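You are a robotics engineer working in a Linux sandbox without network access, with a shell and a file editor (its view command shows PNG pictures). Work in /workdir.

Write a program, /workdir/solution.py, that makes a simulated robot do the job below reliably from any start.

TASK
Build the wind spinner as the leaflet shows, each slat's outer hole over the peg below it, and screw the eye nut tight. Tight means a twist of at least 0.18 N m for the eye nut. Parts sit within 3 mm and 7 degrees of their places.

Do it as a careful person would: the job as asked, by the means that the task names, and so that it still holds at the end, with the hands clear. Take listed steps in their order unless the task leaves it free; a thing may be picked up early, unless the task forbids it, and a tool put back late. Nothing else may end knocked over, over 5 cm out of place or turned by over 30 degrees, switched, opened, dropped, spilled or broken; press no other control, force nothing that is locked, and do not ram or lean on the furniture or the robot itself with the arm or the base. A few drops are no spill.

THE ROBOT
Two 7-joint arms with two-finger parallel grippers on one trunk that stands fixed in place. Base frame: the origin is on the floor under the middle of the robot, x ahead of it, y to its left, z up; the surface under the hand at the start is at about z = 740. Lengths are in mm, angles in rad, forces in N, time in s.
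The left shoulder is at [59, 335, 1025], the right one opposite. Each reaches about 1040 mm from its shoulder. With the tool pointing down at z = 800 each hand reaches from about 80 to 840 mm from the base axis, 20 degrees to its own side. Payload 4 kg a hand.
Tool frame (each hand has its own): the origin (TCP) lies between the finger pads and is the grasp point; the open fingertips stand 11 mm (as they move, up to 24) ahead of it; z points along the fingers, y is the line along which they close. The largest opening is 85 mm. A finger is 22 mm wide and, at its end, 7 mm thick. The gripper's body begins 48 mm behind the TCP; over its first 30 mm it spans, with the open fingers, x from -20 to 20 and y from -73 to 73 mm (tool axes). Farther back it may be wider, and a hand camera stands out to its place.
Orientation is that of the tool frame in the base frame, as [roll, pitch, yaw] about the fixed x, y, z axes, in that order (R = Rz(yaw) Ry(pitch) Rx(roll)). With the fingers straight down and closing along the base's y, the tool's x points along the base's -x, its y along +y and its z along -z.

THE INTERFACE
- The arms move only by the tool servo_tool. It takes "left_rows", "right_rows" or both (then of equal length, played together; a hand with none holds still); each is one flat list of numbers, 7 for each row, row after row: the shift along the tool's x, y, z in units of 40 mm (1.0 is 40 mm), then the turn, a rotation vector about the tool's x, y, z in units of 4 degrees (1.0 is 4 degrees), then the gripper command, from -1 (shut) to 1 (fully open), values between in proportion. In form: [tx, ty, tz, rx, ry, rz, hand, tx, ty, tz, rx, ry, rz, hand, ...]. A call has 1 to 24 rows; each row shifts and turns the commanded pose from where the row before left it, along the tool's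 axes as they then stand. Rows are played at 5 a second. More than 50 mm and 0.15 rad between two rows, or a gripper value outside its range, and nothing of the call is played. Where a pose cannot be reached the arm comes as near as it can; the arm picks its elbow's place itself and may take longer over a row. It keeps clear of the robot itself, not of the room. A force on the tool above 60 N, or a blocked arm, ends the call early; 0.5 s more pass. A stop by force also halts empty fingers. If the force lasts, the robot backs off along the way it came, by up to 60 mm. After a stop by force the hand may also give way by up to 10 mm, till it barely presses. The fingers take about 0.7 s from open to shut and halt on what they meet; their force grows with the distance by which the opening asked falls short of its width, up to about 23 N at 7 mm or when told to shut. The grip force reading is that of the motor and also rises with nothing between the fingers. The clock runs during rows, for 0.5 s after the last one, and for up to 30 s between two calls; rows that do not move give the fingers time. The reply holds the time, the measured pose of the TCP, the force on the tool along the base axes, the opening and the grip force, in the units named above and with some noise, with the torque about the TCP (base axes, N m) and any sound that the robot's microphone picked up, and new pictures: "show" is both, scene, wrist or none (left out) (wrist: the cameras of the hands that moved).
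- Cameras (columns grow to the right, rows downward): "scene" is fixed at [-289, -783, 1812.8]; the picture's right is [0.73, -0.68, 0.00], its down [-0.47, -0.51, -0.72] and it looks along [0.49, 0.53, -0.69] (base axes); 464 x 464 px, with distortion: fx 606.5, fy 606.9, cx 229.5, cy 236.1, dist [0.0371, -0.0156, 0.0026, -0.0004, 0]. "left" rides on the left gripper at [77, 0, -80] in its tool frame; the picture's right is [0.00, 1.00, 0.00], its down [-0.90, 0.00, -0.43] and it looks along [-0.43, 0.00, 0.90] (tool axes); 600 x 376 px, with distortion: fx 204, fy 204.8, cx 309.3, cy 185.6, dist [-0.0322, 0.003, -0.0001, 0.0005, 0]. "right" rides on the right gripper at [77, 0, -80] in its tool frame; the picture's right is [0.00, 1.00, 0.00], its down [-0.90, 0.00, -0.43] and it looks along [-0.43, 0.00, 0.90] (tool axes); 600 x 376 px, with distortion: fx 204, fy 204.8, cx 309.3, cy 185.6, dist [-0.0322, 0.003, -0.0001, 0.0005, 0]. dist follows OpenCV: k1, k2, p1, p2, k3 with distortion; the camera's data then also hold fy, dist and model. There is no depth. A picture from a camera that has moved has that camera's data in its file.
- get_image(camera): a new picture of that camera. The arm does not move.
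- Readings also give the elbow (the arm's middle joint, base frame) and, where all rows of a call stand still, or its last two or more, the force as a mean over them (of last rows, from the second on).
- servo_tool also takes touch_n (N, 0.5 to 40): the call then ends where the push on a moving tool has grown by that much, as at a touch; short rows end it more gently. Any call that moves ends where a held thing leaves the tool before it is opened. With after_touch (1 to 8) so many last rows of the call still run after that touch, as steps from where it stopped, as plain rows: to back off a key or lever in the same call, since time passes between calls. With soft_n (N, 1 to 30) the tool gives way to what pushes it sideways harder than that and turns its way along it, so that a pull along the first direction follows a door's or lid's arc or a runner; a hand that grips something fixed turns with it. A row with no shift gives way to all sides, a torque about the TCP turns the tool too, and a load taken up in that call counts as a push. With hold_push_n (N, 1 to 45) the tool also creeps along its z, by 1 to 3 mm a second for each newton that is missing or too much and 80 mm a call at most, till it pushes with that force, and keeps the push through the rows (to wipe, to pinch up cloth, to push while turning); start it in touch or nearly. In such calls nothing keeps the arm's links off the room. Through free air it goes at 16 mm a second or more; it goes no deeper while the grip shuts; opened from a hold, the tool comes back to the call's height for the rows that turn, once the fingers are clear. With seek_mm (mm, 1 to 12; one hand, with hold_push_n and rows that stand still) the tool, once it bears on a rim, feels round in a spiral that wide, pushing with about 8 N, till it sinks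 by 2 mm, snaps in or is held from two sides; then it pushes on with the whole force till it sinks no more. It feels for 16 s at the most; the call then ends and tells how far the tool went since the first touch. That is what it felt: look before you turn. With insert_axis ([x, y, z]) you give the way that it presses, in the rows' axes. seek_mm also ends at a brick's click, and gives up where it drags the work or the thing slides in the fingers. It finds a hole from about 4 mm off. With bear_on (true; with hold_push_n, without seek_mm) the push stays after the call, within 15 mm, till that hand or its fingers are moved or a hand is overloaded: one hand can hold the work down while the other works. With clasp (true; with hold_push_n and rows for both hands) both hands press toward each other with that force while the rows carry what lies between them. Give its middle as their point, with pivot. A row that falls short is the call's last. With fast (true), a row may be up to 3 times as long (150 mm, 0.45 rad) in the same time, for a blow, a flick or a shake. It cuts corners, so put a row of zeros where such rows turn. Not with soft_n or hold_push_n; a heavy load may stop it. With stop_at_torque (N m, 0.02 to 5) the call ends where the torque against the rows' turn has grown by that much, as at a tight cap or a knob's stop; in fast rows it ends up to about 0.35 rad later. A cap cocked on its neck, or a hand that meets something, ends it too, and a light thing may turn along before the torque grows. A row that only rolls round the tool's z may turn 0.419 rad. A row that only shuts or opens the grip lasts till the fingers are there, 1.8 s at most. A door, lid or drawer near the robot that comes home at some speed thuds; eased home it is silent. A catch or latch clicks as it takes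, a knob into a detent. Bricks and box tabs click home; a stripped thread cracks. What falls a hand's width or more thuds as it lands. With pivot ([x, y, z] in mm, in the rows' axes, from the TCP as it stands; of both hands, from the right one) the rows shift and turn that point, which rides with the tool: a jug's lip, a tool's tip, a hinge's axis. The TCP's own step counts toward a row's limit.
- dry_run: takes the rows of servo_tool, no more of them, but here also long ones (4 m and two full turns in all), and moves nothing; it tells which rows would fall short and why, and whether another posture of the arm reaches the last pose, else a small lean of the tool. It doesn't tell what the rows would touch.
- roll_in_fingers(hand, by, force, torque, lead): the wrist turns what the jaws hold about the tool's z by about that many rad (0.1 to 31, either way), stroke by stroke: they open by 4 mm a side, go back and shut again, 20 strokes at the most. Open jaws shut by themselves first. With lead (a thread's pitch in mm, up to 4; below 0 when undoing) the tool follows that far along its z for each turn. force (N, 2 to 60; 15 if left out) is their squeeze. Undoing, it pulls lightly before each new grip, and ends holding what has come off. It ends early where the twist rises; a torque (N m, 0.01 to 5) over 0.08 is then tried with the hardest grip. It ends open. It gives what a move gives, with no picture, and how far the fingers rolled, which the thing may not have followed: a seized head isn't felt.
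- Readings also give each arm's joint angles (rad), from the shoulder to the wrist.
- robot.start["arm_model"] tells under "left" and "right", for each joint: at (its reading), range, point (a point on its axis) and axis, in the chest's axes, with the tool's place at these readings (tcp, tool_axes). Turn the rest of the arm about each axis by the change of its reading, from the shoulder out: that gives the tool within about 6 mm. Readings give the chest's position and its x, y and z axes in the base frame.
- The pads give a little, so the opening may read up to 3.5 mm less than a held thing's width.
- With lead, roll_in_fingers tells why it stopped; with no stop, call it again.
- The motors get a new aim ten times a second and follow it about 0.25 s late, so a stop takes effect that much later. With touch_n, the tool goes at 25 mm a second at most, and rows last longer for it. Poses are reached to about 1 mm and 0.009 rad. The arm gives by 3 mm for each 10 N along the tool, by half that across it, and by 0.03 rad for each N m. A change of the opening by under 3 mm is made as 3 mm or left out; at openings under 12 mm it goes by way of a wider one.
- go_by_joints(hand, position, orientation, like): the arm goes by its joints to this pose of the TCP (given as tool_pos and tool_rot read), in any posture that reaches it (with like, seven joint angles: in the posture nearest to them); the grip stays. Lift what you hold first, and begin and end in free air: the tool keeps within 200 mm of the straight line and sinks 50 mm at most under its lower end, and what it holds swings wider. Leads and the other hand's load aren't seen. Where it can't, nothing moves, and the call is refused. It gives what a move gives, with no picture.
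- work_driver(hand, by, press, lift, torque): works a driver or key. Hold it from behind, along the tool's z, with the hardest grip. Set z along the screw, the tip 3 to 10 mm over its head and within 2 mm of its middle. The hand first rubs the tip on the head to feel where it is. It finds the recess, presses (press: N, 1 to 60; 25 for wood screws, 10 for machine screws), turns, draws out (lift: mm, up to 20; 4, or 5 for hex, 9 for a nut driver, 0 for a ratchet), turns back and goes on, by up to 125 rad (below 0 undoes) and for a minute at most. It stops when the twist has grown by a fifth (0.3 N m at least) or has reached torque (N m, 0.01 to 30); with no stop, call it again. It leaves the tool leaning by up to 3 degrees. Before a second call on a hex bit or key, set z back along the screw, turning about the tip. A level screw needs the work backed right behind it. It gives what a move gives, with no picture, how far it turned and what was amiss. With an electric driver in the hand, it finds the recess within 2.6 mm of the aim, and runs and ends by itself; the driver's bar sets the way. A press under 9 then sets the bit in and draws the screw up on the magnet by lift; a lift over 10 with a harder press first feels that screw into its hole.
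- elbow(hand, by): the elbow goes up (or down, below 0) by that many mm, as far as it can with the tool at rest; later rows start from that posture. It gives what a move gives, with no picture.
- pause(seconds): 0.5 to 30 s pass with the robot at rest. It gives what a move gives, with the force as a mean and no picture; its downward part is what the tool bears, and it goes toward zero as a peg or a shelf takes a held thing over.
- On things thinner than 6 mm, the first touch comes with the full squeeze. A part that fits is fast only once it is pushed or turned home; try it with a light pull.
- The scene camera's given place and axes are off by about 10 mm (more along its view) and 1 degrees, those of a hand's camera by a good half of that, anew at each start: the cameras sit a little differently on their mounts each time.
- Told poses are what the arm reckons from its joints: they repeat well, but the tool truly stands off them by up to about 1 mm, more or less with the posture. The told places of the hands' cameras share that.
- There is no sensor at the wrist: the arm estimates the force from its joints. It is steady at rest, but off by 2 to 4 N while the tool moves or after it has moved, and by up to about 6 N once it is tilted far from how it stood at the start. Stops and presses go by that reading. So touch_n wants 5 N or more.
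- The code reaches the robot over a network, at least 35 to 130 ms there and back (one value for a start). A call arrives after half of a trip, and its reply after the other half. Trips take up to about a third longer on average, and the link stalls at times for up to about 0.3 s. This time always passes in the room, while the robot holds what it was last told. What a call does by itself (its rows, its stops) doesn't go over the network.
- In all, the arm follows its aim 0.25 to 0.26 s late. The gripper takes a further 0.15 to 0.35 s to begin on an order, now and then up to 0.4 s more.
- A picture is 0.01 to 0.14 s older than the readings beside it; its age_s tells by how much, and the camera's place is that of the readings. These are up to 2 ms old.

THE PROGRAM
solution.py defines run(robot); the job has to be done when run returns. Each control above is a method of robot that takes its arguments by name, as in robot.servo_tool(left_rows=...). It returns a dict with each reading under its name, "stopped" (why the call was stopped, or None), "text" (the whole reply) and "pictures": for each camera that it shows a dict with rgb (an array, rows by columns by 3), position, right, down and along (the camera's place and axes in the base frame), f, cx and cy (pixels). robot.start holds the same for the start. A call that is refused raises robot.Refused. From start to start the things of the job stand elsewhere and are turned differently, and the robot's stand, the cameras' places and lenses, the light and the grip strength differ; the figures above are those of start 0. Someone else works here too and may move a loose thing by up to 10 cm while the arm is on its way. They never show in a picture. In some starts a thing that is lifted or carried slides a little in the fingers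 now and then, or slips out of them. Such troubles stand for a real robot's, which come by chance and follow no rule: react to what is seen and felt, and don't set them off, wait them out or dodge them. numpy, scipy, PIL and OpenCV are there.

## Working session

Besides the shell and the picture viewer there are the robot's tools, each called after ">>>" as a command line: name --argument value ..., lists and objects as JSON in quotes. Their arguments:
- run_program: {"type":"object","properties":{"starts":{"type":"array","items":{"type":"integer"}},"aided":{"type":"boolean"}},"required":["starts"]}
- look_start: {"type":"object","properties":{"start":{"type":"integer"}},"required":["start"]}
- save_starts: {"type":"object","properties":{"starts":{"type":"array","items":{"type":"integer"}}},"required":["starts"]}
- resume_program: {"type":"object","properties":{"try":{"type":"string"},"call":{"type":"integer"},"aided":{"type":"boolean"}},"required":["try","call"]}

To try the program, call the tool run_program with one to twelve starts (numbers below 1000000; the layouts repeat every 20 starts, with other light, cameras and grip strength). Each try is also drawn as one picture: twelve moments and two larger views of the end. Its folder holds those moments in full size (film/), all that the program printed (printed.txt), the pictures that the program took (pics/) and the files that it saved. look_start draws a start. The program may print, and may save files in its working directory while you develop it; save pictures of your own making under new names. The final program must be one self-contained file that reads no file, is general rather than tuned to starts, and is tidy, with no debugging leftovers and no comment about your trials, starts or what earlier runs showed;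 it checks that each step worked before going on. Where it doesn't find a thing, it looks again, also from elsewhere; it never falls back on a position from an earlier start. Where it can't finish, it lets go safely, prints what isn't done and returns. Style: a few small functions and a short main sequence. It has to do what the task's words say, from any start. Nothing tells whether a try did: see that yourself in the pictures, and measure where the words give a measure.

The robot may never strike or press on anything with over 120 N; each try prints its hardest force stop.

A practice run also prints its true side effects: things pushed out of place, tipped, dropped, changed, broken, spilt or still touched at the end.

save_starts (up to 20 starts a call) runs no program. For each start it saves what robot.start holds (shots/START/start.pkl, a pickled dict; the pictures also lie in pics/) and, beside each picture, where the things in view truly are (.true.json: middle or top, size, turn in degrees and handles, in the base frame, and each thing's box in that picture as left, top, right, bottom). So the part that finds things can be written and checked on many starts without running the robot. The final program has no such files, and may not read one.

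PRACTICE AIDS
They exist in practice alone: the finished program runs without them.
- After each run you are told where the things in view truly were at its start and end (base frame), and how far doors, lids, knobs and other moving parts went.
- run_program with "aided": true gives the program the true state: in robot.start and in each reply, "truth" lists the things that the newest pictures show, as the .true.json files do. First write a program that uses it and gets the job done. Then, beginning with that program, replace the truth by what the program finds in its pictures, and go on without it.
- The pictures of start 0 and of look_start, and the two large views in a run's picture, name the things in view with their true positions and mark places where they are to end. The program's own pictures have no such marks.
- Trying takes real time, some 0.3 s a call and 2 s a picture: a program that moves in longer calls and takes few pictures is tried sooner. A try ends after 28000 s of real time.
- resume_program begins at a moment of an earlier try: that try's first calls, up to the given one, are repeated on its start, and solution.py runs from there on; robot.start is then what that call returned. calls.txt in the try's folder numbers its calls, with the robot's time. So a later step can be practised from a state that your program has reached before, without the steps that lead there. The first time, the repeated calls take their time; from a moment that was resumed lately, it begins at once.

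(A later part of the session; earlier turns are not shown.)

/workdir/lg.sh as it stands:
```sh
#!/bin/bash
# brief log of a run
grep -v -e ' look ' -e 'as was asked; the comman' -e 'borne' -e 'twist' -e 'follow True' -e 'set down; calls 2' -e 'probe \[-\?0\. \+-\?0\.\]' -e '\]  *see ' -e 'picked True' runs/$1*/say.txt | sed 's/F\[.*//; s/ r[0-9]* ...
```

```bash
cd /workdir && cat src/f_bench.py src/g_plan.py
```

```text
# ---------------------------------------------------------------- the bench

# place, yaw, lean and roll of the left hand for a look around; the right hand mirrors them
LOOKS = [(330, 250, 1000, 0, -25, 0), (400, 200, 1060, 10, -5, 20), (430, 260, 1000, 60, -25, -15),
         (430, 330, 995, 110, -10, -15), (470, 250, 1000, 175, -25, 0), (380, 220, 995, 215, 5, 15),
         (400, 120, 1000, 260, -20, 0)]
VANTAGES = [(0, 0), (20, 130), (30, -130)]      # shifts of those looks, to look again from elsewhere


class Bench:
    """The hands, and what is known of the things before them."""

    def __init__(self, robot):
        self.hands = [Hand(robot, name) for name in ('left', 'right')]
        self.board = self.foot = self.rod = None
        self.loose, self.stack = [], []     # the parts still to go on the rod, and those that sit right on it
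        self.failed = []                    # tool poses at which a grasp has failed
        self.tried = []                     # the ways in which parts have been taken up since the stack last grew

    def other(self, hand):
        return self.hands[hand is self.hands[0]]

    def needed(self):
        return [*ORDER, 'nut'][len(self.stack):]

    def spinner(self):
        return [self.foot, self.rod, *self.stack]

    def backdrop(self):
        """The leaflet, which leans back from behind the board, then the walls behind it and to the right."""
        if not self.board:
            return [box((650, -400, 0), (1000, 400, 1010))]
        back = self.board.T @ shift(0, BOARD_SIZE[1] / 2 + 3, -BOARD_SIZE[2]) @ turn('x', -27)
        walls = [box(corner, (1000, 600, 1000), self.board.T) for corner in ((-1000, 345, 0), (770, -600, 0))]
        return [box((-232, 0, 0), (232, 120, 302), back), *walls]

    def covers(self):
        return [*self.board.boxes(), self.backdrop()[0], *boxes_of(self.spinner())]

    def obstacles(self, part):
        """All that a hand must miss on its way to the part."""
        table = box((0, -1000, 0), (1100, 1000, self.board.T[2, 3] - BOARD_SIZE[2]))
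        others = boxes_of(other for other in self.loose if other is not part)
        return [table, *grown(self.board.boxes(), [2, 2, 0]), *self.covers()[1:], *grown(self.backdrop()[1:], 22),
                *grown(others, [1.5, 1.5, 0.5])]

    def planned(self):
        """The parts still needed, each where it belongs. A slat's outer hole goes over the peg below it."""
        T, parts = self.foot.T @ shift(z=FOOT_HIGH), []
        for k, name in enumerate([*ORDER, 'nut']):
            if k < len(self.stack):
                T = pose(T[:3, 3], self.stack[k].T[:3, :3])
            else:
                parts.append(new_part(name, pose([*self.rod.T[:2, 3], T[2, 3]], T[:3, :3])))
            T = T @ shift(z=BEAD_HIGH if name == 'bead' else THICK) @ turn('z', PEG_TURN)
        return parts

    def on_rod(self, T):
        return norm(T[:2, 3] - self.rod.T[:2, 3]) < 6

    def over_rod(self, T, gap):
        return raised(T, self.foot.T[2, 3] + ROD_HIGH + gap - T[2, 3])

    def travel(self, hand, goal, *then):
        """Takes the hand to the pose, high over everything on the table."""
        airspace = [box((0, -1000, 0), (1100, 1000, TABLE_Z + BOARD_SIZE[2] + ROD_HIGH + 3)), *self.backdrop()]
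        other = self.other(hand)
        return hand.fly(goal, airspace + other.boxes(other.aim), then)

    def park(self, hand):
        rest = shift(380, hand.side * 520, 1060) @ tool(hand.side * 120)
        if norm(offset(hand.aim, rest)[:3]) > 10 and not self.travel(hand, rest):
            raise Mishap(f'the {hand.name} hand cannot get out of the way')

    def look_around(self, dx, dy):
        views = []
        for hand in self.hands:
            self.park(self.other(hand))
            hand.gap, s = 85, hand.side
            for x, y, z, yaw, lean, roll in LOOKS:
                if self.travel(hand, shift(x + dx, s * (y + dy), z) @ tool(s * yaw, lean) @ turn('x', s * roll)):
                    views.append(hand.look())
        return views

    def survey(self):
        """Finds everything anew, and looks from further places while something is missing or seen only from afar."""
        views = []
        for vantage in VANTAGES:
            views += self.look_around(*vantage)
            found = self.find_all(views)
            clear = [part for part in self.loose if sum(view.weights(part.T[None, :3, 3]) for view in views) > 1]
            if found and len(clear) == len(self.needed()):
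                return
        if not found or self.needed()[0] not in [part.name for part in self.loose]:
            raise Halt(f'the spinner or the {self.needed()[0]} part is nowhere to be seen')

    def find_all(self, views):
        self.board, self.loose = self.board or find_board(views), []
        seen = self.foot and self.inspect(views)
        if not (self.board and self.find_spinner(views)):
            return False
        if self.tried and not seen:
            self.inspect(views)
        for hand in self.hands:
            hand.ground = apply(self.board.T, grid(range(-390, 391, 8), range(-150, 151, 8), 0))
        missing = self.needed()[len(self.loose):]
        for height in range(9, FOOT_HIGH + 20 + THICK * len(self.stack), 22):
            top = missing and TopView(views, self.board.T[2, 3] + height, self.covers())
            missing = [name for name in missing if not self.find_part(name, top)]
        return True

    def find_part(self, name, top):
        top.allowed = ~top.within(boxes_of(self.loose), 5)
        part = {'bead': find_bead, 'nut': find_nut}.get(name, find_slat)(name, top)
        if not part or clearance(part.boxes(), boxes_of(self.stack + self.loose + [self.foot])) < -6:
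            return False
        z = self.board.T[2, 3]
        lay_flat(part, best_views(part.T[:3, 3], top.views), (z, z - BOARD_SIZE[2]), top.covers)
        self.loose.append(part)
        return True

    def see_on_rod(self, views, poses):
        """The next part, if the views show it on the rod: near one of the poses or, with none, at any heading."""
        seat, covers = self.planned()[0], self.covers()
        ways = [(0, 0)] + [(PEG_HIGH / 2, angle) for angle in sorted(range(-84, 90, 12), key=abs)]
        guesses = map(seat.at, poses or [raised(seat.T, z) @ turn('z', angle) for z, angle in ways])
        enough = 1 if seat.name == 'nut' else 0.7       # the nut's round body fits at any heading
        part = best_fit(guesses, views, covers, NEAR, (2, 2, 5, 2, 2, 10), enough)
        if part and self.on_rod(part.T) and part.T[2, 3] > seat.T[2, 3] - 4 and has_colour(part, views, covers):
            return part

    def inspect(self, views, *poses):
        """Looks for the next part on the rod. It joins the stack if it sits right; a nut counts as loose yet."""
        seat, part = self.planned()[0].T, self.see_on_rod(views, poses)
        if not part:
            return False
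        askew = part.T[2, 3] > seat[2, 3] + 3 or abs(heading((inv(seat) @ part.T)[:, 0])) > 5
        if part.name == 'nut' or part.name in LENGTH and askew:
            self.loose.append(part)
        else:
            part.T = pose(seat[:3, 3], level(part.T)[:3, :3])
            self.stack.append(part)
            self.tried.clear()
        return True

    def find_spinner(self, views):
        """Finds the foot, or the spinner by its top slat."""
        perched = boxes_of(part for part in self.loose if self.on_rod(part.T))
        if not (self.stack or perched):
            foot = find_foot(views, self.board)
            if foot:
                self.foot, self.rod = foot, Rod('rod', foot.T)
            return bool(foot)
        if self.follow(views, perched):
            return True
        for old in self.stack[:len(ORDER) - 1][-1:]:
            new = find_slat(old.name, TopView(views, old.T[2, 3] + 9))
            if new and abs(new.T[2, 3] - old.T[2, 3]) < 4 and tilt(new.T) < 12:
                self.move_spinner(old.T, new.T)
                return self.follow(views)

    def move_spinner(self, old, new):
        motion = raised(level(new), old[2, 3] - new[2, 3]) @ inv(level(old))
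        for part in self.spinner():
            part.T = motion @ part.T

    def follow(self, views, covers=()):
        """Measures the spinner's top part and the rod's end. Tells whether they are about where they were."""
        old = self.stack[-1] if self.stack else self.foot
        views, new = best_views(old.T[:3, 3], views), old.at(old.T)
        covers = [*covers, *self.rod.boxes()]
        fit([new], views, NEAR, (5, 5, 1, 0.02, 0.02, 5), covers=covers)
        if agreement(new, views, covers) < 0.5:
            return False
        self.move_spinner(old.T, new.T)
        self.rod.T = raised(new.T, self.foot.T[2, 3] - new.T[2, 3])
        covers = covers[:-1] + boxes_of(self.stack)
        fit([self.rod], views, (5, 4, *FINE), (1, 1, 0.01, 0.01, 0.01, 0.01), covers=covers)
        return True


# ---------------------------------------------------------------- planning

CRUISE, HOVER = 990, 70     # a hand comes in at this height, and looks at a part from this far back

Access = collections.namedtuple('Access', 'rating hand grasp T opening entry lift')


def alike(A, B):
    """Whether two tool poses bring the fingertips to the same spots."""
    return norm(apply(A, [0, 0, 24]) - apply(B, [0, 0, 24])) < 8 and abs(A[:3, 1] @ B[:3, 1]) > 0.9


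def access(bench, hand, part, T, grasp, later=()):
    """How the hand gets to the part at pose T and away with it, also if the later boxes stand. None if it cannot.

    The rating counts room for the arm and the fingers, an upright hand on its own side, and earlier failures.
    """
    at = T @ grasp.pose
    if at[2, 2] > -0.55 or at[1, 3] * hand.side < -250 or sum(alike(at, other) for other in bench.failed) > 1:
        return None
    hover = at @ shift(z=-HOVER)
    entry = raised(hover, max(CRUISE - hover[2, 3], 0))
    entry = entry if hand.arm.room(entry) > -0.5 else pointing_down(entry)
    lift = bench.over_rod(T, 25) @ grasp.pose if bench.on_rod(T) else raised(at, 40)
    room = hand.arm.room(at, lift, *between(hover, entry, 3))
    if room < -0.5:
        return None
    way_out = between(at, lift, 7) + between(lift, entry, 7)
    tall = [*bench.rod.boxes(), *boxes_of(bench.stack), *later]
    if not bench.on_rod(T) and clearance(boxes_of(part.at(P @ inv(grasp.pose)) for P in way_out), tall) < 3:
        return None
    carrying = [solid for P in way_out for solid in hand_boxes(P, grasp.width)]
    for spare in (8, 5, 3):
        opening = min(grasp.width + 2 * spare, 85)
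        boxes = [solid for P in between(at, hover, 4) + between(hover, entry, 5) for solid in hand_boxes(P, opening)]
        if clearance(boxes + carrying, [*bench.obstacles(part), *later]) > 0.3:
            air = min(clearance(boxes, [*bench.backdrop(), *tall]), 20)
            rating = room + (opening - grasp.width) / 8 + air / 20 + at[1, 3] * hand.side / 500 - at[2, 2]
            tries = sum(way.hand is hand and abs(way.grasp.pose - grasp.pose).max() < 1e-6 for way in bench.tried)
            return Access(rating - tries ** 2 / 3, hand, grasp, T, opening, entry, lift)


def best(options):
    return max(filter(None, options), key=lambda option: option.rating, default=None)


def seat_access(bench, hand, part, grasp, later=()):
    """The best way to the part's place on the rod. The bead may take any heading, the nut one to turn on from."""
    seat = next(planned.T for planned in bench.planned() if planned.name == part.name)
    ways = filter(None, (access(bench, hand, part, raised(seat, 1.5) @ turn('z', angle), grasp, later)
                         for angle in range(0, 360, 360 if part.name in LENGTH else 45)))
    return best(way for way in ways if part.name != 'nut' or hand.arm.winding(hand.arm.posture(way.lift)[0]) < -45)


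def direct_picks(bench, part, T, later=()):
    """The ways to take the part at pose T so that it can go on the rod."""
    for hand, grasp in itertools.product(bench.hands, part.proper_grasps()):
        pick = access(bench, hand, part, T, grasp, later)
        seat = pick and seat_access(bench, hand, part, grasp, grown(bench.rod.boxes(), 3))
        if seat:
            yield pick._replace(rating=pick.rating + seat.rating)


def from_above(grasp):
    return grasp.pose[2, 2] < -0.8


def any_pick(bench, part, later=()):
    """The best way to take the part so that it can be laid down upright, by this hand or the other, or None."""
    picks = [access(bench, hand, part, part.T, grasp, later) for hand in bench.hands for grasp in part.other_grasps()]
    picks = [pick._replace(rating=pick.rating + 3 * from_above(pick.grasp) + grip_rating(part, pick.grasp))
             for pick in filter(None, picks)]
    for pick in sorted(picks, key=lambda pick: -pick.rating):
        if from_above(pick.grasp) or meeting(bench, pick.hand, part, pick.grasp):
            return pick


def grip_rating(part, grasp):
    """Grasps are the surer the nearer the fingertips come to the part's middle."""
    middle, _ = part.at(inv(grasp.pose)).boxes()[0]
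    x, _, z = middle[:3, 3]
    return min(tip_reach(grasp.width) - z, 4) / 4 - abs(x) / 40


def meeting(bench, giver, part, grasp):
    """Where the hands can meet in the air, and the taker's grasp from above: (the part's pose, grasp), or None."""
    taker, options = bench.other(giver), []
    A = grasp.pose
    given = [solid for P in between(A, A @ shift(z=-HOVER), 4) for solid in hand_boxes(P, grasp.width + 16)]
    for other in filter(from_above, part.other_grasps()):
        B = other.pose
        if not -0.75 < A[:3, 2] @ B[:3, 2] < 0.5 or other.width == 6:
            continue
        taken = [solid for P in between(B, B @ shift(z=-HOVER), 4) for solid in hand_boxes(P, other.width + 16)]
        gap = clearance(given, taken)
        if gap < 3:
            continue
        up, across = -unit(A[:3, 2] + B[:3, 2]), unit(B[:3, 2] - A[:3, 2]) * giver.side
        frame = pose((A + B)[:3, 3] / 2, np.c_[np.cross(across, up), across, up])
        for pitch, y in itertools.product((0, 25, -25), (100, -100)):
            T = shift(470, y, CRUISE + 40) @ turn('y', pitch) @ inv(frame)
            room = min(hand.arm.room(T @ P, T @ P @ shift(z=-HOVER - 40)) for hand, P in ((giver, A), (taker, B)))
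            if room > -0.3:
                rating = room + min(gap, 8) / 4 + grip_rating(part, other) - other.pose[2, 2]
                options.append((rating + abs(y - bench.rod.T[1, 3]) / 500, len(options), T, other))
    return max(options)[2:] if options else None


def free_places(bench, hand):
    """Ways to lay the load down upright where it can be taken properly, however high the spinner has grown."""
    part, grasp = hand.load, Grasp(inv(hand.grip), hand.width)
    later = grown(boxes_of(bench.planned()[:-1]), 6)
    others = [*boxes_of(other for other in bench.loose if other is not part), *bench.foot.boxes(), *bench.backdrop()]
    places = []
    for (x, y, _), angle in itertools.product(grid(range(-360, 361, 40), range(-120, 121, 40), 0), range(0, 360, 45)):
        T = bench.board.T @ shift(x, y) @ turn('z', angle)
        ends = [(x, y) + sign * part.length / 2 * turn('z', angle)[:2, 0] for sign in (1, -1)]
        if (np.abs(ends) < np.array(BOARD_SIZE[:2]) / 2 - 20).all():
            far = norm(T[:2, 3] - (450, hand.side * 220))
            places.append((min(clearance(part.at(T).boxes(), others), 35) - far / 15, len(places), T))
    for _, _, T in sorted(places, reverse=True):
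        way = clearance(part.at(T).boxes(), others) > 12 and access(bench, hand, part, raised(T, 3), grasp, later)
        if way and way.rating > 3 and any(direct_picks(bench, part, T, later)):
            yield way._replace(T=T)
```

```bash
cd /workdir && cat src/h_act.py src/i_main.py; cat dbg.py; cat mk.sh; ./lg.sh 037_start61 200 | tail -80
```

```text
# ---------------------------------------------------------------- picking up and laying down

def come_to(bench, way, *path):
    hand, at = way.hand, way.T @ way.grasp.pose
    bench.park(bench.other(hand))
    if not bench.travel(hand, way.entry, at, at @ shift(z=-HOVER), way.lift):
        raise Mishap(f'the {hand.name} hand found no way')
    hand.must_go(*path)


def close_in(bench, part, way):
    """Measures the part again from just before it. Gives the way to it, or None if that has to be planned anew."""
    hand, grasp, before = way.hand, way.grasp, part.T
    hand.gap = 85
    come_to(bench, way, part.T @ grasp.pose @ shift(z=-HOVER))
    views, covers = [hand.look()], bench.covers()
    seen = best_fit([part.at(part.T)], views, covers, NEAR, (4, 4, 0.5, 0.5, 0.5, 4))
    if not (seen and has_colour(seen, views, covers)):
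        raise Mishap(f'the {part.name} part is not where it was')
    part.T = seen.T
    if part.name in LENGTH:
        orient(part, part.views + views)
    better = norm(offset(before, part.T)[3:]) < 0.5 and access(bench, hand, part, part.T, grasp)
    return better or hand.must_go(way.entry)


def pick(bench, part, way):
    """Takes the part and lifts it. Tells whether it has."""
    bench.tried.append(way)
    way = close_in(bench, part, way)
    if not way:
        return False
    hand, at = way.hand, part.T @ way.grasp.pose
    bench.failed.append(at)     # till it has worked
    hand.set_gap(way.opening)
    hand.take(part, way.grasp)
    if hand.feel(way.lift, 15, stride=45) > 4:
        hand.feel(at, 7)
        hand.release(way.opening)
        raise Mishap(f'the {part.name} part does not come up')
    bench.failed.pop()
    bench.loose.remove(part)
    hand.way_back = [] if bench.on_rod(part.T) else [way]
    hand.must_go(way.entry)
    return True


def let_go(hand, way):
    """Opens the fingers and draws back to where the hand sees the part."""
    hand.release(way.opening)
    hand.must_go(hand.aim @ shift(z=-HOVER))
    hand.set_gap(85)
    return hand.look()


def lay_down(bench, hand):
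    """Lays the load down upright in a free place, or else back where it lay."""
    part = hand.load
    for way in itertools.chain(itertools.islice(free_places(bench, hand), 3), hand.way_back):
        at = way.T @ inv(hand.grip)
        come_to(bench, way, way.lift)
        if hand.feel(raised(at, -5), 7) < 15:
            part.T, part.views = way.T, [let_go(hand, way)]
            bench.loose.append(part)
            hand.must_go(way.entry)
            if not best_fit([part], part.views, bench.covers(), WIDE, (6, 6, 0.01, 0.01, 0.01, 6)):
                raise Mishap(f'the {part.name} part did not stay as it was laid down')
            return
        hand.must_go(way.lift, way.entry)
    put_aside(bench, hand)
    raise Mishap(f'the {part.name} part could not be laid down as planned')


def put_aside(bench, hand):
    """Lowers whatever the fingers hold, by feel, onto the emptiest part of the board."""
    things = boxes_of(bench.loose + bench.spinner()) + bench.backdrop()
    spots = [bench.board.T @ shift(x, y, 24) @ tool(yaw)
             for x, y, yaw in grid(range(-280, 281, 40), (-50, 0, 50), (0, 90))]
    spots = [T for T in spots if hand.arm.room(T, raised(T, 250)) > 0]
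    spot = max(spots, key=lambda T: clearance(hand.boxes(T), things))
    bench.park(bench.other(hand))
    if bench.travel(hand, raised(spot, 250), spot):
        hand.feel(spot, 7, stride=10)
        hand.release(85)
        hand.go(raised(spot, 250))


def hand_over(bench, giver):
    part, taker = giver.load, bench.other(giver)
    giver.look()
    T, grasp = meeting(bench, giver, part, Grasp(inv(giver.grip), giver.width)) or (None, None)
    if not (grasp and bench.travel(giver, T @ inv(giver.grip))):
        raise Mishap('the hands cannot meet')
    giver.look()
    part.T = giver.pose @ giver.grip
    at = part.T @ grasp.pose
    taker.set_gap(grasp.width + 16)
    if not bench.travel(taker, at @ shift(z=-HOVER - 40), at):
        raise Mishap('the hands cannot meet')
    taker.take(part, grasp)
    giver.release(giver.width + 16)
    giver.must_go(giver.aim @ shift(z=-HOVER - 40))
    return taker


def examine(bench, part):
    """Measures the part from close above."""
    above = inv(part.T) @ pose(part.T[:3, 3]) @ shift(z=45)
    grasps = [Grasp(above @ tool(yaw), 69) for yaw in range(0, 360, 45)]
    way = best(access(bench, hand, part, part.T, grasp) for hand in bench.hands for grasp in grasps)
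    if way and close_in(bench, part, way):
        way.hand.must_go(way.entry)


def rearrange(bench, wanted):
    """Takes the part up anyhow and lays it down upright in a free place; if it is hemmed in, one of its neighbours."""
    if wanted.name in LENGTH and tilt(wanted.T) > 25:
        examine(bench, wanted)
    gaps = {part: clearance(part.boxes(), wanted.boxes()) for part in bench.loose if part is not wanted}
    for part in [wanted, *sorted((part for part in gaps if gaps[part] < 30), key=gaps.get)]:
        way = any_pick(bench, part)
        if way:
            break
    else:
        bench.failed.clear()
        raise Mishap(f'no hand can get at the {wanted.name} part')
    if pick(bench, part, way):
        hand = way.hand if from_above(way.grasp) else hand_over(bench, way.hand)
        bench.park(bench.other(hand))
        hand.look()
        lay_down(bench, hand)


# ---------------------------------------------------------------- work on the rod

# shifts to try, one after the other, when a hole does not meet the rod at once
PROBES = [(0, 0), (1.4, 0), (-1.4, 0), (0, 1.4), (0, -1.4), (2.8, 0), (-2.8, 0),
          (1.6, 2), (-1.6, 2), (1.6, -2), (-1.6, -2)]
SLACK, TIGHT = 0.1, 0.25    # N m, either side of the 0.18 that is asked, as the reading is rough
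TWIST, HARD_TWIST = 0.3, 0.45       # N m, at which a long and a short stroke end
THREAD = 6      # mm by which the nut goes down from where it first takes
GIVE = 0.52     # mm by which a pressing hand stays behind its commanded pose, for each newton


def sight_rod(bench, hand):
    """Looks at the rod from both sides. Gives the way to the load's place on it."""
    way = seat_access(bench, hand, hand.load, Grasp(inv(hand.grip), hand.width))
    beside = [way.lift @ shift(y=y) for y in (70, 45, 20, 0, -20, -45, -70) if way]
    beside = [T for T in beside
              if hand.arm.room(T, way.lift) > -0.5 and clearance(hand.boxes(T), bench.backdrop()[1:]) > 21]
    if not (beside and bench.travel(hand, beside[0], beside[-1], way.lift, way.T @ way.grasp.pose)):
        raise Mishap('the hand cannot bring the part to the rod')
    views = [hand.look()]
    hand.must_go(beside[-1])
    views.append(hand.look())
    if not bench.follow(views):
        bench.find_spinner(views)
        raise Mishap('the spinner is not where it was')
    seat = bench.planned()[0].T if hand.load.name in LENGTH else pose(bench.planned()[0].T[:3, 3], way.T[:3, :3])
    way = access(bench, hand, hand.load, raised(seat, 1.5), Grasp(inv(hand.grip), hand.width))
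    if not way or abs(way.T[:2, 3] - apply(way.T @ way.grasp.pose, [0, 0, tip_reach(hand.width)])[:2]).max() > 12:
        raise Mishap('the part has moved too far in the fingers')
    return way._replace(T=seat)


def height_over(hand, T):
    return (hand.pose @ hand.grip)[2, 3] - T[2, 3]


def touch_rod(bench, hand, T):
    """Lowers the load onto the rod's end, over T. Tells how far it has sunk below that end."""
    top = bench.over_rod(T, 0)
    if height_over(hand, top) < 4:
        hand.must_go(raised(hand.aim, 5 - height_over(hand, top)))
    hand.must_go(raised(top, 5) @ inv(hand.grip))
    hand.feel(raised(top, -8) @ inv(hand.grip), 7 if hand.load.name == 'nut' else 10, stride=2)
    return -height_over(hand, top)


def slip_on_rod(bench, hand, seat):
    """Feels the hole onto the rod; the nut sinks only a little deeper than beside it. Gives the seat as it was felt."""
    enough = touch_rod(bench, hand, seat @ shift(y=5.5)) + 2 if hand.load.name == 'nut' else 5
    for probe in PROBES:
        if touch_rod(bench, hand, seat @ shift(*probe)) > enough:
            return seat @ shift(*probe)
    hand.must_go(raised(hand.aim, 25))
    raise Mishap('the hole does not meet the rod')


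def set_down(hand, seat):
    """Guides the load down the rod, and turns it a little either way till it sinks over the peg."""
    for angle in (0, 2, -2, 4, -4, 0):
        at = seat @ turn('z', angle) @ inv(hand.grip)
        hand.feel(raised(at, min(PEG_HIGH + 3, height_over(hand, seat) + 4)), 12, stride=45)
        hand.feel(raised(at, -3), 12, stride=2)
        if height_over(hand, seat) < 2.8:
            return
    raise Mishap('the part does not sink to its place')


def twist(hand, angle, press, limit):
    """Turns the nut on, bearing down so that the spinner stays put. Gives the angle turned and the torque met."""
    start = hand.aim
    hand.go(*[start] * 4, start @ turn('z', angle / 2), start @ turn('z', angle), swing=9.1,
            hold_push_n=press, stop_at_torque=limit)
    torque = np.inf if 'torque' in (hand.reading['stopped'] or '') else hand.read('moment')[2]
    hand.aim = raised(hand.pose, -GIVE * hand.read('wrist_force')[2])
    hand.go(hand.pose)
    return wrap(heading(start[:, 0]) - heading(hand.pose[:, 0]) - 90) + 90, torque


def put_on_rod(bench, hand):
    way = sight_rod(bench, hand)
    seat = slip_on_rod(bench, hand, way.T)
    if hand.load.name == 'nut':
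        turned, _ = twist(hand, 170, 6, HARD_TWIST)
        expected = raised(way.T, THREAD - 1) @ turn('z', -turned)
    else:
        set_down(hand, seat)
        expected = way.T
    found = bench.inspect([let_go(hand, way)], expected)
    hand.must_go(way.entry)
    if not found:
        raise Mishap('the part is not on the rod')


def screw_down(hand, nut, grasp, seat):
    """Turns the nut stroke by stroke, in short ones once it resists, till it has borne the twist three times."""
    borne = 0
    for _ in range(40):
        back = (90, 180) if hand.arm.winding(hand.read('joint angles')) > 60 else (0,)
        hand.must_go(*(nut.T @ turn('z', angle) @ grasp.pose for angle in back))
        nut.T, height = nut.T @ turn('z', back[-1]), max(nut.T[2, 3] - seat[2, 3], 0)
        hand.grab(nut, grasp)
        angle = 12 if borne else min(90 - hand.arm.winding(hand.read('joint angles')), 180)
        turned, torque = twist(hand, angle, np.interp(height, (4, 6.5), (35, 15)), HARD_TWIST if borne else TWIST)
        hand.release(46)
        nut.T = raised(nut.T, -min(turned / 360 * PITCH, height)) @ turn('z', -turned)
        torque -= hand.read('moment')[2]
        borne = borne + 1 if torque > TIGHT else borne * (torque > SLACK)
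        if borne == 3:
            return
    raise Mishap('the nut does not get tight')


def screw_tight(bench, nut):
    seat = bench.planned()[0].T
    way = best(access(bench, hand, nut, level(nut.T), grasp) for hand in bench.hands for grasp in nut.proper_grasps())
    if not (way and close_in(bench, nut, way)):
        raise Mishap('no hand can get at the nut')
    nut.T = level(nut.T)
    way.hand.set_gap(46)
    screw_down(way.hand, nut, way.grasp, seat)
    way.hand.must_go(raised(way.hand.aim, HOVER))
    if nut.T[2, 3] > seat[2, 3] + 3:
        raise Mishap('the nut is not down on the bead')
    bench.stack.append(bench.loose.pop())


# ---------------------------------------------------------------- the job

def in_the_way(bench, part):
    """Whether no hand could get at the part any more once the next slat is on."""
    later = grown(boxes_of(bench.stack + bench.planned()[:1]), 6)
    near = norm(part.T[:2, 3] - bench.rod.T[:2, 3]) < 260
    return near and not any(direct_picks(bench, part, part.T, later)) and not any_pick(bench, part, later)


def next_step(bench):
    name = bench.needed()[0]
    parts = [part for part in bench.loose if part.name == name]
    if not parts:
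        raise Mishap(f'the {name} part has not been seen yet')
    part = min(parts, key=lambda part: norm((part.T - bench.rod.T)[:2, 3]))
    if name == 'nut' and bench.on_rod(part.T):
        return screw_tight(bench, part)
    for other in bench.loose:
        if other is not part and in_the_way(bench, other) and any_pick(bench, other):
            return rearrange(bench, other)
    way = best(direct_picks(bench, part, part.T))
    if not way:
        rearrange(bench, part)
    elif pick(bench, part, way):
        put_on_rod(bench, way.hand)


def free_hands(bench):
    """Draws the hands back from what they were at, and lays down what they still hold."""
    for hand in bench.hands:
        if hand.load and bench.on_rod(hand.pose @ hand.grip):
            above = bench.over_rod(hand.pose @ hand.grip, 25)
            if hand.load.name == 'nut' and height_over(hand, above) < -25:
                hand.release(46)
            else:
                hand.feel(above @ inv(hand.grip), 15, stride=45)
        if not hand.load:
            back = hand.aim @ shift(z=-HOVER)
            hand.go(back if clearance(hand.boxes(back), bench.backdrop()[1:]) > 21 else raised(hand.aim, HOVER))
    for hand in bench.hands:
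        if hand.load:
            lay_down(bench, hand)
        elif hand.gap == 0 and hand.read('opening') > 3:
            put_aside(bench, hand)


def build(bench):
    """Works step by step; after a mishap it empties the hands and looks at everything again."""
    mishaps = []        # how high the stack stood at each
    while mishaps.count(len(bench.stack)) < 10:
        try:
            if mishaps:
                free_hands(bench)
            bench.survey()
            for _ in range(4 * len(bench.needed())):
                next_step(bench)
                if not bench.needed():
                    return
            raise Mishap('the work does not get on')
        except Mishap as mishap:
            print(f'Trying again: {mishap}.')
            mishaps.append(len(bench.stack))
    with contextlib.suppress(Mishap):
        free_hands(bench)
    raise Halt('too much went wrong')


def run(robot):
    bench = Bench(robot)
    try:
        build(bench)
        print('The wind spinner is built and its eye nut is tight.')
    except Halt as halt:
        print(f'Stopped: {halt}. Not done: {", ".join(bench.needed())}.')
    for hand in bench.hands:
        with contextlib.suppress(Mishap):
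            bench.park(hand)


# ======== development only
import pickle, time, traceback
np.set_printoptions(suppress=True,linewidth=220,precision=2)
LOG=[]; B=[None]; T0=time.time()
def six(T,U=np.eye(4)): return offset(U,T)*[1,1,1,57.3,57.3,57.3]
def desc(p): return f"{p.name} {p.T[:3,3]} h{heading(p.T[:,0]):.1f} t{tilt(p.T):.1f}"
def say(*a):
    n=NC[0]; t=max(h.reading['time'] for h in B[0].hands) if B[0] else 0
    _print(f'[{n} {t:.0f}s r{time.time()-T0:.0f}]',*a,flush=True,file=SAY)
_print=print; SAY=open('say.txt','w')
def print(*a): say(*a); _print(*a,flush=True)
NC=[0]; TR=open('trace.txt','w')
def state(h): return f"{h.name[0]} p{h.pose[:3,3]} F{h.read('wrist_force')} M{h.read('moment')} op{h.read('opening')} gf{h.read('grip_force')} {h.reading['stopped'] or ''}"
class Counted:
    def __init__(s,r): s.r=r; s.start=r.start; s.Refused=r.Refused
    def __getattr__(s,n):
        f=getattr(s.r,n)
        def g(**k):
            NC[0]+=1
            try: out=f(**k)
            except s.r.Refused as e: say('REFUSED',n,e); raise
            hs=[h for h in ('left','right') if k.get('hand')==h or f'{h}_rows' in k]
            opts={a:b for a,b in k.items() if a not in('left_rows','right_rows','show','position','orientation','like','hand')}
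            for h in hs: TR.write(f"{NC[0]} {out['time']:.1f} {n[:5]} {h[0]} n{len(k.get(h+'_rows',[]))//7} {opts or ''} p{np.array(out[h+'_tool_pos'])} r{np.degrees(out[h+'_tool_rot']).round(1)} F{np.array(out[h+'_wrist_force'])} M{np.array(out[h+'_moment'])} op{out[h+'_opening']} gf{out[h+'_grip_force']} q{np.array(out[h+'_joint angles'])} {out['stopped'] or ''}\n"); TR.flush()
            if out.get('stopped') and 'as was asked' not in str(out['stopped']): say('  stopped:',n,out['stopped'])
            if 'sound' in out.get('text','').lower() or 'thud' in out.get('text','').lower() or 'crack' in out.get('text','').lower(): say('  TEXT',[l for l in out['text'].split('\n') if any(w in l.lower() for w in('sound','thud','crack'))])
            return out
        return g
def wrap_fn(owner,name,after=None,before=None):
    f=owner[name] if isinstance(owner,dict) else getattr(owner,name)
    def g(*a,**k):
        c=before(*a,**k) if before else None
        r=f(*a,**k)
        if after: after(r,c,*a,**k)
        return r
    owner.__setitem__(name,g) if isinstance(owner,dict) else setattr(owner,name,g)
G=globals()
_look=Hand.look
def look(s):
    g=s.grip if s.load else None
    try: v=_look(s)
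    finally:
        d=dict(s.reading['pictures'][s.name]); d.update(hand=s.name,tool=s.pose,opening=float(s.read('opening')),mount=s.mount,call=NC[0],load=s.load and s.load.name,grip=s.grip,grey=s.grey); LOG.append(d)
    if g is not None:
        v2=View(s.reading['pictures'][s.name],s)
        say('   look',len(LOG)-1,'inhand',six(inv(g)@s.grip),'ag',round(agreement(s.load.at(v.tool@s.grip),[v2]),2))
    return v
Hand.look=look
def snap(b,tag=''):
    pickle.dump(dict(hands=[dict(aim=h.aim,gap=h.gap,mount=h.mount,grey=h.grey,ground=h.ground,load=h.load and (h.load.name,h.load.T),grip=h.grip,width=h.width) for h in b.hands],
        board=b.board.T,foot=b.foot.T,rod=b.rod.T,loose=[(p.name,p.T) for p in b.loose],stack=[(p.name,p.T) for p in b.stack]),open(f'snap_{NC[0]}.pkl','wb'))
wrap_fn(Bench,'__init__',lambda r,c,s,robot:B.__setitem__(0,s))
wrap_fn(Bench,'survey',lambda r,c,s:say('survey',len(s.loose),'of',len(s.needed()),desc(s.foot),[desc(p) for p in s.loose if tilt(p.T)>1 or p.T[2,3]<750]))
wrap_fn(G,'next_step',None,lambda b:(say('== step',len(b.stack),b.needed()[0]),snap(b)))
wrap_fn(G,'pick',lambda r,c,b,p,w:say('  picked',r,'hover fix',six(inv(c)@p.T),state(w.hand)),lambda b,p,w:(say('  pick',desc(p),w.hand.name,f'lean {180-tilt(w.grasp.pose):.0f} w{w.grasp.width} op{w.opening} r{w.rating:.1f}'),p.T)[1])
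wrap_fn(Bench,'follow',lambda r,c,s,v,*a:say('   follow',r,'rod moved',(s.rod.T-c[0])[:2,3],'rod-top',(s.rod.T-(s.stack or [s.foot])[-1].T)[:2,3],'turn',round(wrap(heading(s.foot.T[:,0])-c[1]),1)),lambda s,v,*a:(s.rod.T,heading(s.foot.T[:,0])))
wrap_fn(G,'slip_on_rod',lambda r,c,b,h,seat:say('   on rod; probe',(inv(seat)@r)[:2,3],state(h)))
wrap_fn(G,'set_down',lambda r,c,h,seat:say('   set down; calls',NC[0]-c,'height',h.load and round(height_over(h,seat),1),state(h)),lambda h,s:NC[0])
wrap_fn(Bench,'inspect',lambda r,c,s,v,*a:len(s.stack)>c or say('   inspect',r,'NOT STACKED'),lambda s,v,*a:len(s.stack))
wrap_fn(G,'hand_over',lambda r,c,b,g:say('  handed over',state(r)),lambda b,g:say('  hand over'))
wrap_fn(G,'lay_down',lambda r,c,b,h:say('  laid',desc(b.loose[-1])),lambda b,h:say('  lay down'))
wrap_fn(G,'put_aside',None,lambda b,h:say('  put aside'))
wrap_fn(G,'touch_rod',lambda r,c,b,h,T:(h.load.name=='nut' or r<5) and say('    touch',round(r,1),state(h)))
wrap_fn(G,'twist',lambda r,c,h,a,p,l:(TQ.__setitem__(0,r[1]),say('   twist',round(a),round(p),round(l,2),'->',round(r[0]),r[1],state(h)[:110])))
wrap_fn(G,'screw_down',lambda r,c,h,n,g,s:say('  screwed; height',round(n.T[2,3]-s[2,3],1)),lambda h,n,g,s:say('  screw from',round(n.T[2,3]-s[2,3],1),h.name))
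wrap_fn(G,'examine',lambda r,c,b,p:say('  examined',desc(p)),lambda b,p:say('  examine',desc(p)))
wrap_fn(Hand,'release',lambda r,c,s,g:g==46 and say('      borne',round(TQ[0]-s.read('moment')[2],2)))
wrap_fn(Bench,'see_on_rod',lambda r,c,s,v,*a:r and say('   see',r.name,six(inv(s.planned()[0].T)@r.T),round(agreement(r,v,s.covers()),2)))
TQ=[0]
wrap_fn(Hand,'arrive',lambda r,c,s,goal,ran:(not r) and TR.write(f'   not arrived: miss {six(goal,s.pose)}\n'))
def resume(robot,path,call):
    S=pickle.load(open(f'{path}/snap_{call}.pkl','rb')); NC[0]=call
    k=int(path.split('start')[1].split('_')[0])
    if 'arm_model' not in robot.start:
        robot.start={**pickle.load(open(f'{path}/start.pkl','rb')),**robot.start}
    b=Bench(robot)
    for h,d in zip(b.hands,S['hands']):
        for k,v in d.items(): setattr(h,k,v)
        if h.load: h.load=new_part(*h.load)
    b.board,b.foot,b.rod=Board('board',S['board']),Foot('foot',S['foot']),Rod('rod',S['rod'])
    b.loose=[new_part(*p) for p in S['loose']]; b.stack=[new_part(*p) for p in S['stack']]
    return b
_run=run
def run(robot):
    pickle.dump({k:v for k,v in robot.start.items() if k!='pictures'},open('start.pkl','wb'))
    try: _run(Counted(robot))
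    except Exception: traceback.print_exc(); print(traceback.format_exc())
    finally: pickle.dump(LOG,open('log.pkl','wb'))
#!/bin/bash
cat src/[a-y]_*.py dbg.py "$@" > solution.py && python -c "import ast;ast.parse(open('solution.py').read())" && wc -l solution.py
[30 77s] survey 12 of 12 foot [424.61 -56.29 754.61] h-16.5 t0.0 ['blue [575.19 385.11 739.6 ] h-3.9 t0.0', 'nut [306.09  47.48 769.28] h19.2 t105.0']
[30 77s] == step 0 blue
[30 77s]   pick blue [ 436.07 -270.25  754.6 ] h90.1 t0.0 right lean 35 w28 op44 r9.8
[52 139s]    set down; calls 3 height 0.2 r p[408.4 -50.5 803.8] 
[57 145s] == step 1 green
[57 145s]   pick green [ 307.   -261.47  754.6 ] h97.8 t0.0 right lean 35 w28 op44 r9.5
[60 151s] Trying again: the green part is not where it was.
[93 234s]    inspect False NOT STACKED
[93 234s]    inspect False NOT STACKED
[93 234s] survey 11 of 11 foot [423.89 -56.34 754.61] h-16.8 t0.0 ['blue [575.39 385.11 739.6 ] h-3.8 t0.0', 'nut [305.83  47.47 768.91] h20.0 t104.2']
[93 234s] == step 1 green
[93 234s]   pick green [ 308.9  -170.64  754.6 ] h100.8 t0.0 right lean 35 w28 op44 r8.6
[115 293s]    set down; calls 3 height 0.8 r p[408.8 -56.2 817.4] 
[120 299s] == step 2 yellow
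[120 299s]   pick yellow [ 556.13 -280.09  754.6 ] h-89.9 t0.0 right lean 35 w28 op44 r7.8
[140 500s]    set down; calls 3 height 0.9 r p[410.8 -61.9 830.9] 
[145 506s] == step 3 orange
[145 506s]   pick orange [293.4  213.49 754.6 ] h-77.3 t0.0 left lean 35 w28 op44 r9.1
[166 546s]    set down; calls 3 height 0.1 l p[412.1 -67.5 846. ] 
[171 553s] == step 4 red
[171 553s]   pick red [ 376.03 -290.3   754.6 ] h90.0 t0.0 right lean 25 w28 op44 r9.7
[192 601s]    set down; calls 3 height 0.1 r p[419.2 -67.1 856.4] 
[197 606s] == step 5 red
[197 606s]   pick red [435.37 229.56 754.6 ] h-89.9 t0.0 left lean 25 w28 op44 r9.3
[216 654s]    set down; calls 3 height -0.5 l p[425.6 -44.3 869. ] 
[221 660s] == step 6 orange
[221 660s]   pick orange [ 501.3  -369.24  754.6 ] h-94.8 t0.0 right lean 25 w28 op44 r9.8
[239 707s]    on rod; probe [ 0. -0.] r p[421.2 -43.7 953. ] 
[242 712s]    set down; calls 3 height -0.2 r p[421.3 -43.4 882. ] 
[247 718s] == step 7 yellow
[247 718s]   pick yellow [375.35 219.52 754.6 ] h90.0 t0.0 left lean 0 w28 op44 r9.5
[266 764s]    set down; calls 3 height 0.7 l p[425.1 -56.6 892.7] 
[271 770s] == step 8 green
[271 770s]   pick green [494.43 326.58 754.6 ] h-69.7 t0.0 left lean 0 w28 op44 r9.7
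[289 807s]    set down; calls 3 height -1.0 l p[425.7 -57.1 905.9] 
[294 813s] == step 9 blue
[294 813s]   pick blue [575.39 385.11 739.6 ] h-3.8 t0.0 left lean 0 w80 op85 r8.4
[304 835s]   lay down
[313 859s]   laid blue [434.42 209.04 754.59] h-134.6 t0.0
[313 859s] == step 9 blue
[313 859s]   pick blue [434.42 209.04 754.59] h-134.6 t0.0 left lean 0 w28 op44 r9.6
[333 900s]    set down; calls 3 height -0.6 l p[422.9 -56.  920. ] 
[338 907s] == step 10 bead
[338 907s]   pick bead [555.46 169.42 754.6 ] h0.0 t0.0 left lean 0 w30 op46 r9.5
[358 947s]    set down; calls 3 height -1.1 l p[424.6 -55.7 932.5] 
[363 952s] == step 11 nut
[363 952s]   pick nut [305.83  47.47 768.91] h20.0 t104.2 left lean 110 w23.5 op39.5 r6.0
[372 970s]   hand over
[384 994s]   handed over r p[ 465.4   73.3 1038.2] 
[386 1001s]   lay down
[396 1025s]   laid nut [ 435.27 -232.06  754.61] h-131.6 t0.0
[396 1025s] == step 11 nut
[396 1025s]   pick nut [ 435.27 -232.06  754.61] h-131.6 t0.0 right lean 0 w6.4 op22.4 r9.8
[423 1074s]    inspect True NOT STACKED
[424 1079s] == step 11 nut
[428 1083s]   screw from 6.0 right
[437 1097s]   stopped: servo_tool stopped in row 11 (right hand): the torque grew by the amount asked; the commanded pose is now the measured one
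[459 1149s]   stopped: servo_tool stopped in row 6 (right hand): the torque grew by the amount asked; the commanded pose is now the measured one
[471 1164s]   stopped: servo_tool stopped in row 12 (right hand): the torque grew by the amount asked; the commanded pose is now the measured one
[518 1251s]   stopped: servo_tool stopped in row 6 (right hand): the torque grew by the amount asked; the commanded pose is now the measured one
[541 1302s]   stopped: servo_tool stopped in row 24 (right hand): the torque grew by the amount asked; the commanded pose is now the measured one
[552 1328s]   stopped: servo_tool stopped in row 14 (right hand): the torque grew by the amount asked; the commanded pose is now the measured one
[575 1376s]   stopped: servo_tool stopped in row 7 (right hand): the torque grew by the amount asked; the commanded pose is now the measured one
[580 1384s]   stopped: servo_tool stopped in row 6 (right hand): the torque grew by the amount asked; the commanded pose is now the measured one
[585 1390s]   stopped: servo_tool stopped in row 6 (right hand): the torque grew by the amount asked; the commanded pose is now the measured one
[587 1394s]   screwed; height 0.3
[588 1395s] The wind spinner is built and its eye nut is tight.
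```

```bash
cd /workdir && d=$(ls -d runs/037_start61*); grep -E "twist|borne|screw" $d/say.txt | cut -c1-200; cat lg.sh; nproc; free -g; df -h /workdir | tail -1; du -sh runs
```

```text
[359 948s r4620]       borne -0.14
[418 1069s r4850]    twist 170 6 0.45 -> 170 0.04 r p[425.3 -56.2 970.2] F[-3.4  0.5  0.8] M[-0.23 -0.19  0.01] op6.6 gf21.6 
[428 1083s r4873]   screw from 6.0 right
[432 1093s r4995]    twist 180 19 0.3 -> 180 -0.09 r p[424.8 -55.  966.5] F[-0.6  2.   1. ] M[-0.3  -0.43  0.  ] op6.6 gf21.6 
[433 1094s r5006]       borne -0.18
[438 1102s r5080]    twist 59 23 0.3 -> 36 inf r p[425.2 -55.1 966. ] F[-2.2 -0.2 -0.4] M[-0.3  -0.32 -0.09] op6.6 gf21.8 
[439 1103s r5089]       borne inf
[443 1113s r5144]    twist 12 24 0.45 -> 12 -0.03 r p[424.7 -54.8 966. ] F[-3.7  0.6  2.9] M[-0.47 -0.47  0.  ] op6.6 gf21.9 
[444 1114s r5165]       borne -0.01
[449 1124s r5292]    twist 177 24 0.3 -> 176 0.18 r p[425.1 -54.8 965.4] F[-1.9  1.3  0.3] M[-0.34 -0.28  0.04] op6.6 gf21.6 
[450 1126s r5312]       borne 0.12
[454 1140s r5449]    twist 178 28 0.3 -> 178 0.11 r p[425.4 -54.8 965. ] F[-0.9  1.8  2.1] M[ 0.03 -0.39  0.04] op6.6 gf22.3 
[455 1142s r5467]       borne 0.04
[460 1152s r5533]    twist 179 32 0.3 -> 10 inf r p[424.8 -54.1 965. ] F[-3.6 -1.4  0.4] M[-0.24 -0.33  0.12] op6.6 gf21.3 
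[461 1153s r5550]       borne inf
[466 1159s r5598]    twist 12 32 0.45 -> 12 0.11 r p[424.9 -54.4 964.9] F[-1.7  0.3  3.5] M[-0.42 -0.66  0.08] op6.6 gf21.8 
[467 1161s r5615]       borne 0.08
[472 1169s r5694]    twist 159 32 0.3 -> 60 inf r p[425.7 -54.3 965. ] F[-3.4  0.8 -0.7] M[-0.58 -0.68  0.05] op6.6 gf22.4 
[473 1171s r5704]       borne inf
[477 1176s r5755]    twist 12 34 0.45 -> 12 0.16 r p[425.7 -54.4 964.9] F[-2.4  0.7  2.2] M[-0.41 -0.47  0.05] op6.6 gf21.9 
[478 1177s r5767]       borne 0.27
[483 1182s r5816]    twist 12 34 0.45 -> 12 0.14 r p[425.4 -54.4 964.8] F[-2.9 -1.2  3.2] M[-0.47 -0.44 -0.02] op6.6 gf21.5 
[484 1184s r5833]       borne 0.18
[489 1190s r5884]    twist 12 34 0.45 -> 12 0.07 r p[425.1 -54.5 964.6] F[-1.5 -0.7  3.6] M[-0.06 -0.25 -0.05] op6.6 gf21.2 
[490 1191s r5898]       borne 0.18
[495 1198s r5955]    twist 12 35 0.45 -> 12 0.02 r p[425.1 -54.4 964.8] F[-2.9  1.   2.2] M[-0.15 -0.7   0.08] op6.6 gf22.2 
[496 1200s r5975]       borne -0.05
[501 1207s r6047]    twist 60 35 0.3 -> 60 0.18 r p[425.7 -54.4 964.4] F[-1.4  2.1  1.7] M[-0.26 -0.5   0.11] op6.6 gf22.1 
[502 1209s r6059]       borne 0.11
[507 1227s r6219]    twist 168 35 0.3 -> 168 0.15 r p[425.5 -54.5 963.8] F[-1.   0.2  1.8] M[ 0.09 -0.39 -0.02] op6.6 gf21.4 
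[508 1228s r6233]       borne 0.12
[513 1242s r6348]    twist 178 35 0.3 -> 178 0.13 r p[425.9 -54.8 963.6] F[1.2 1.9 1.8] M[-0.29 -0.42  0.06] op6.6 gf22.1 
[514 1244s r6362]       borne 0.12
[519 1254s r6428]    twist 180 35 0.3 -> 6 inf r p[425.3 -54.2 963.6] F[-3.  -0.5 -0.2] M[-0.37 -0.61  0.16] op6.6 gf22.1 
[520 1256s r6443]       borne inf
[524 1260s r6507]    twist 12 35 0.45 -> 12 0.02 r p[425.1 -54.4 963.4] F[-1.2  0.6  2.7] M[-0.25 -0.26  0.01] op6.6 gf21.4 
[525 1262s r6527]       borne -0.05
[530 1273s r6675]    twist 163 35 0.3 -> 163 -0.01 r p[424.9 -54.8 963.3] F[0.9 0.4 2.6] M[-0.21 -0.31  0.14] op6.6 gf21.9 
[531 1275s r6691]       borne 0.07
[536 1292s r6851]    twist 177 35 0.3 -> 178 0.1 r p[425.6 -54.1 962.6] F[-1.5 -0.2  1.6] M[ 0.08 -0.57  0.11] op6.6 gf21.7 
[537 1294s r6870]       borne -0.08
[542 1312s r7010]    twist 179 35 0.3 -> 179 inf r p[426.1 -54.3 962.1] F[-4.7 -1.9  0.5] M[-0.33 -0.53  0.12] op6.6 gf22.1 
[543 1314s r7024]       borne inf
[547 1323s r7076]    twist 12 35 0.45 -> 12 -0.01 r p[425.9 -54.6 962.1] F[-2.   0.2  0.8] M[ 0.04 -0.59  0.  ] op6.6 gf21.6 
[548 1324s r7092]       borne -0.03
[553 1334s r7199]    twist 169 35 0.3 -> 74 inf r p[425.7 -54.  961.9] F[-2.2 -0.5 -0.6] M[-0.24 -0.48  0.17] op6.6 gf21.6 
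[554 1335s r7213]       borne inf
[558 1340s r7270]    twist 12 35 0.45 -> 12 -0.04 r p[425.4 -54.3 961.8] F[-3.2  1.2  3.2] M[-0.18 -0.31  0.14] op6.6 gf21.3 
[559 1342s r7292]       borne -0.21
[564 1350s r7381]    twist 91 35 0.3 -> 91 0.1 r p[425.5 -53.3 961.3] F[-1.9  1.4  2.3] M[-0.36 -0.57  0.18] op6.6 gf22.0 
[565 1352s r7398]       borne -0.09
[570 1366s r7498]    twist 171 35 0.3 -> 171 0.24 r p[425.4 -54.2 961.2] F[0.6 0.4 4.1] M[ 0.13 -0.49  0.12] op6.6 gf21.5 
[571 1368s r7503]       borne 0.16
[576 1379s r7524]    twist 178 35 0.3 -> 19 inf r p[425.1 -53.1 961. ] F[-6.1 -0.6  1.3] M[-0.01 -0.29 -0.29] op6.6 gf22.1 
[577 1381s r7529]       borne inf
[581 1386s r7542]    twist 12 35 0.45 -> 1 inf r p[425.7 -55.1 961. ] F[-5.3 -2.6  0.9] M[ 0.03 -0.52  0.06] op6.6 gf21.6 
[582 1387s r7544]       borne inf
[586 1392s r7555]    twist 12 35 0.45 -> 7 inf r p[425.3 -54.8 961.1] F[-3.7 -1.1  0.8] M[-0.34 -0.27  0.  ] op6.6 gf21.9 
[587 1394s r7558]       borne inf
[587 1394s r7558]   screwed; height 0.3
#!/bin/bash
# brief log of a run
grep -v -e ' look ' -e 'as was asked; the comman' -e 'borne' -e 'twist' -e 'follow True' -e 'set down; calls 2' -e 'probe \[-\?0\. \+-\?0\.\]' -e '\]  *see ' -e 'picked True' runs/$1*/say.txt | sed 's/F\[.*//; s/ r[0-9]*\]/]/' | cut -c1-${2:-170}
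2
               total        used        free      shared  buff/cache   available
Mem:               3           0           3           0           0           3
Swap:              0           0           0
/dev/vda        252G  6.0G   76G   8% /
4.3G	runs
```

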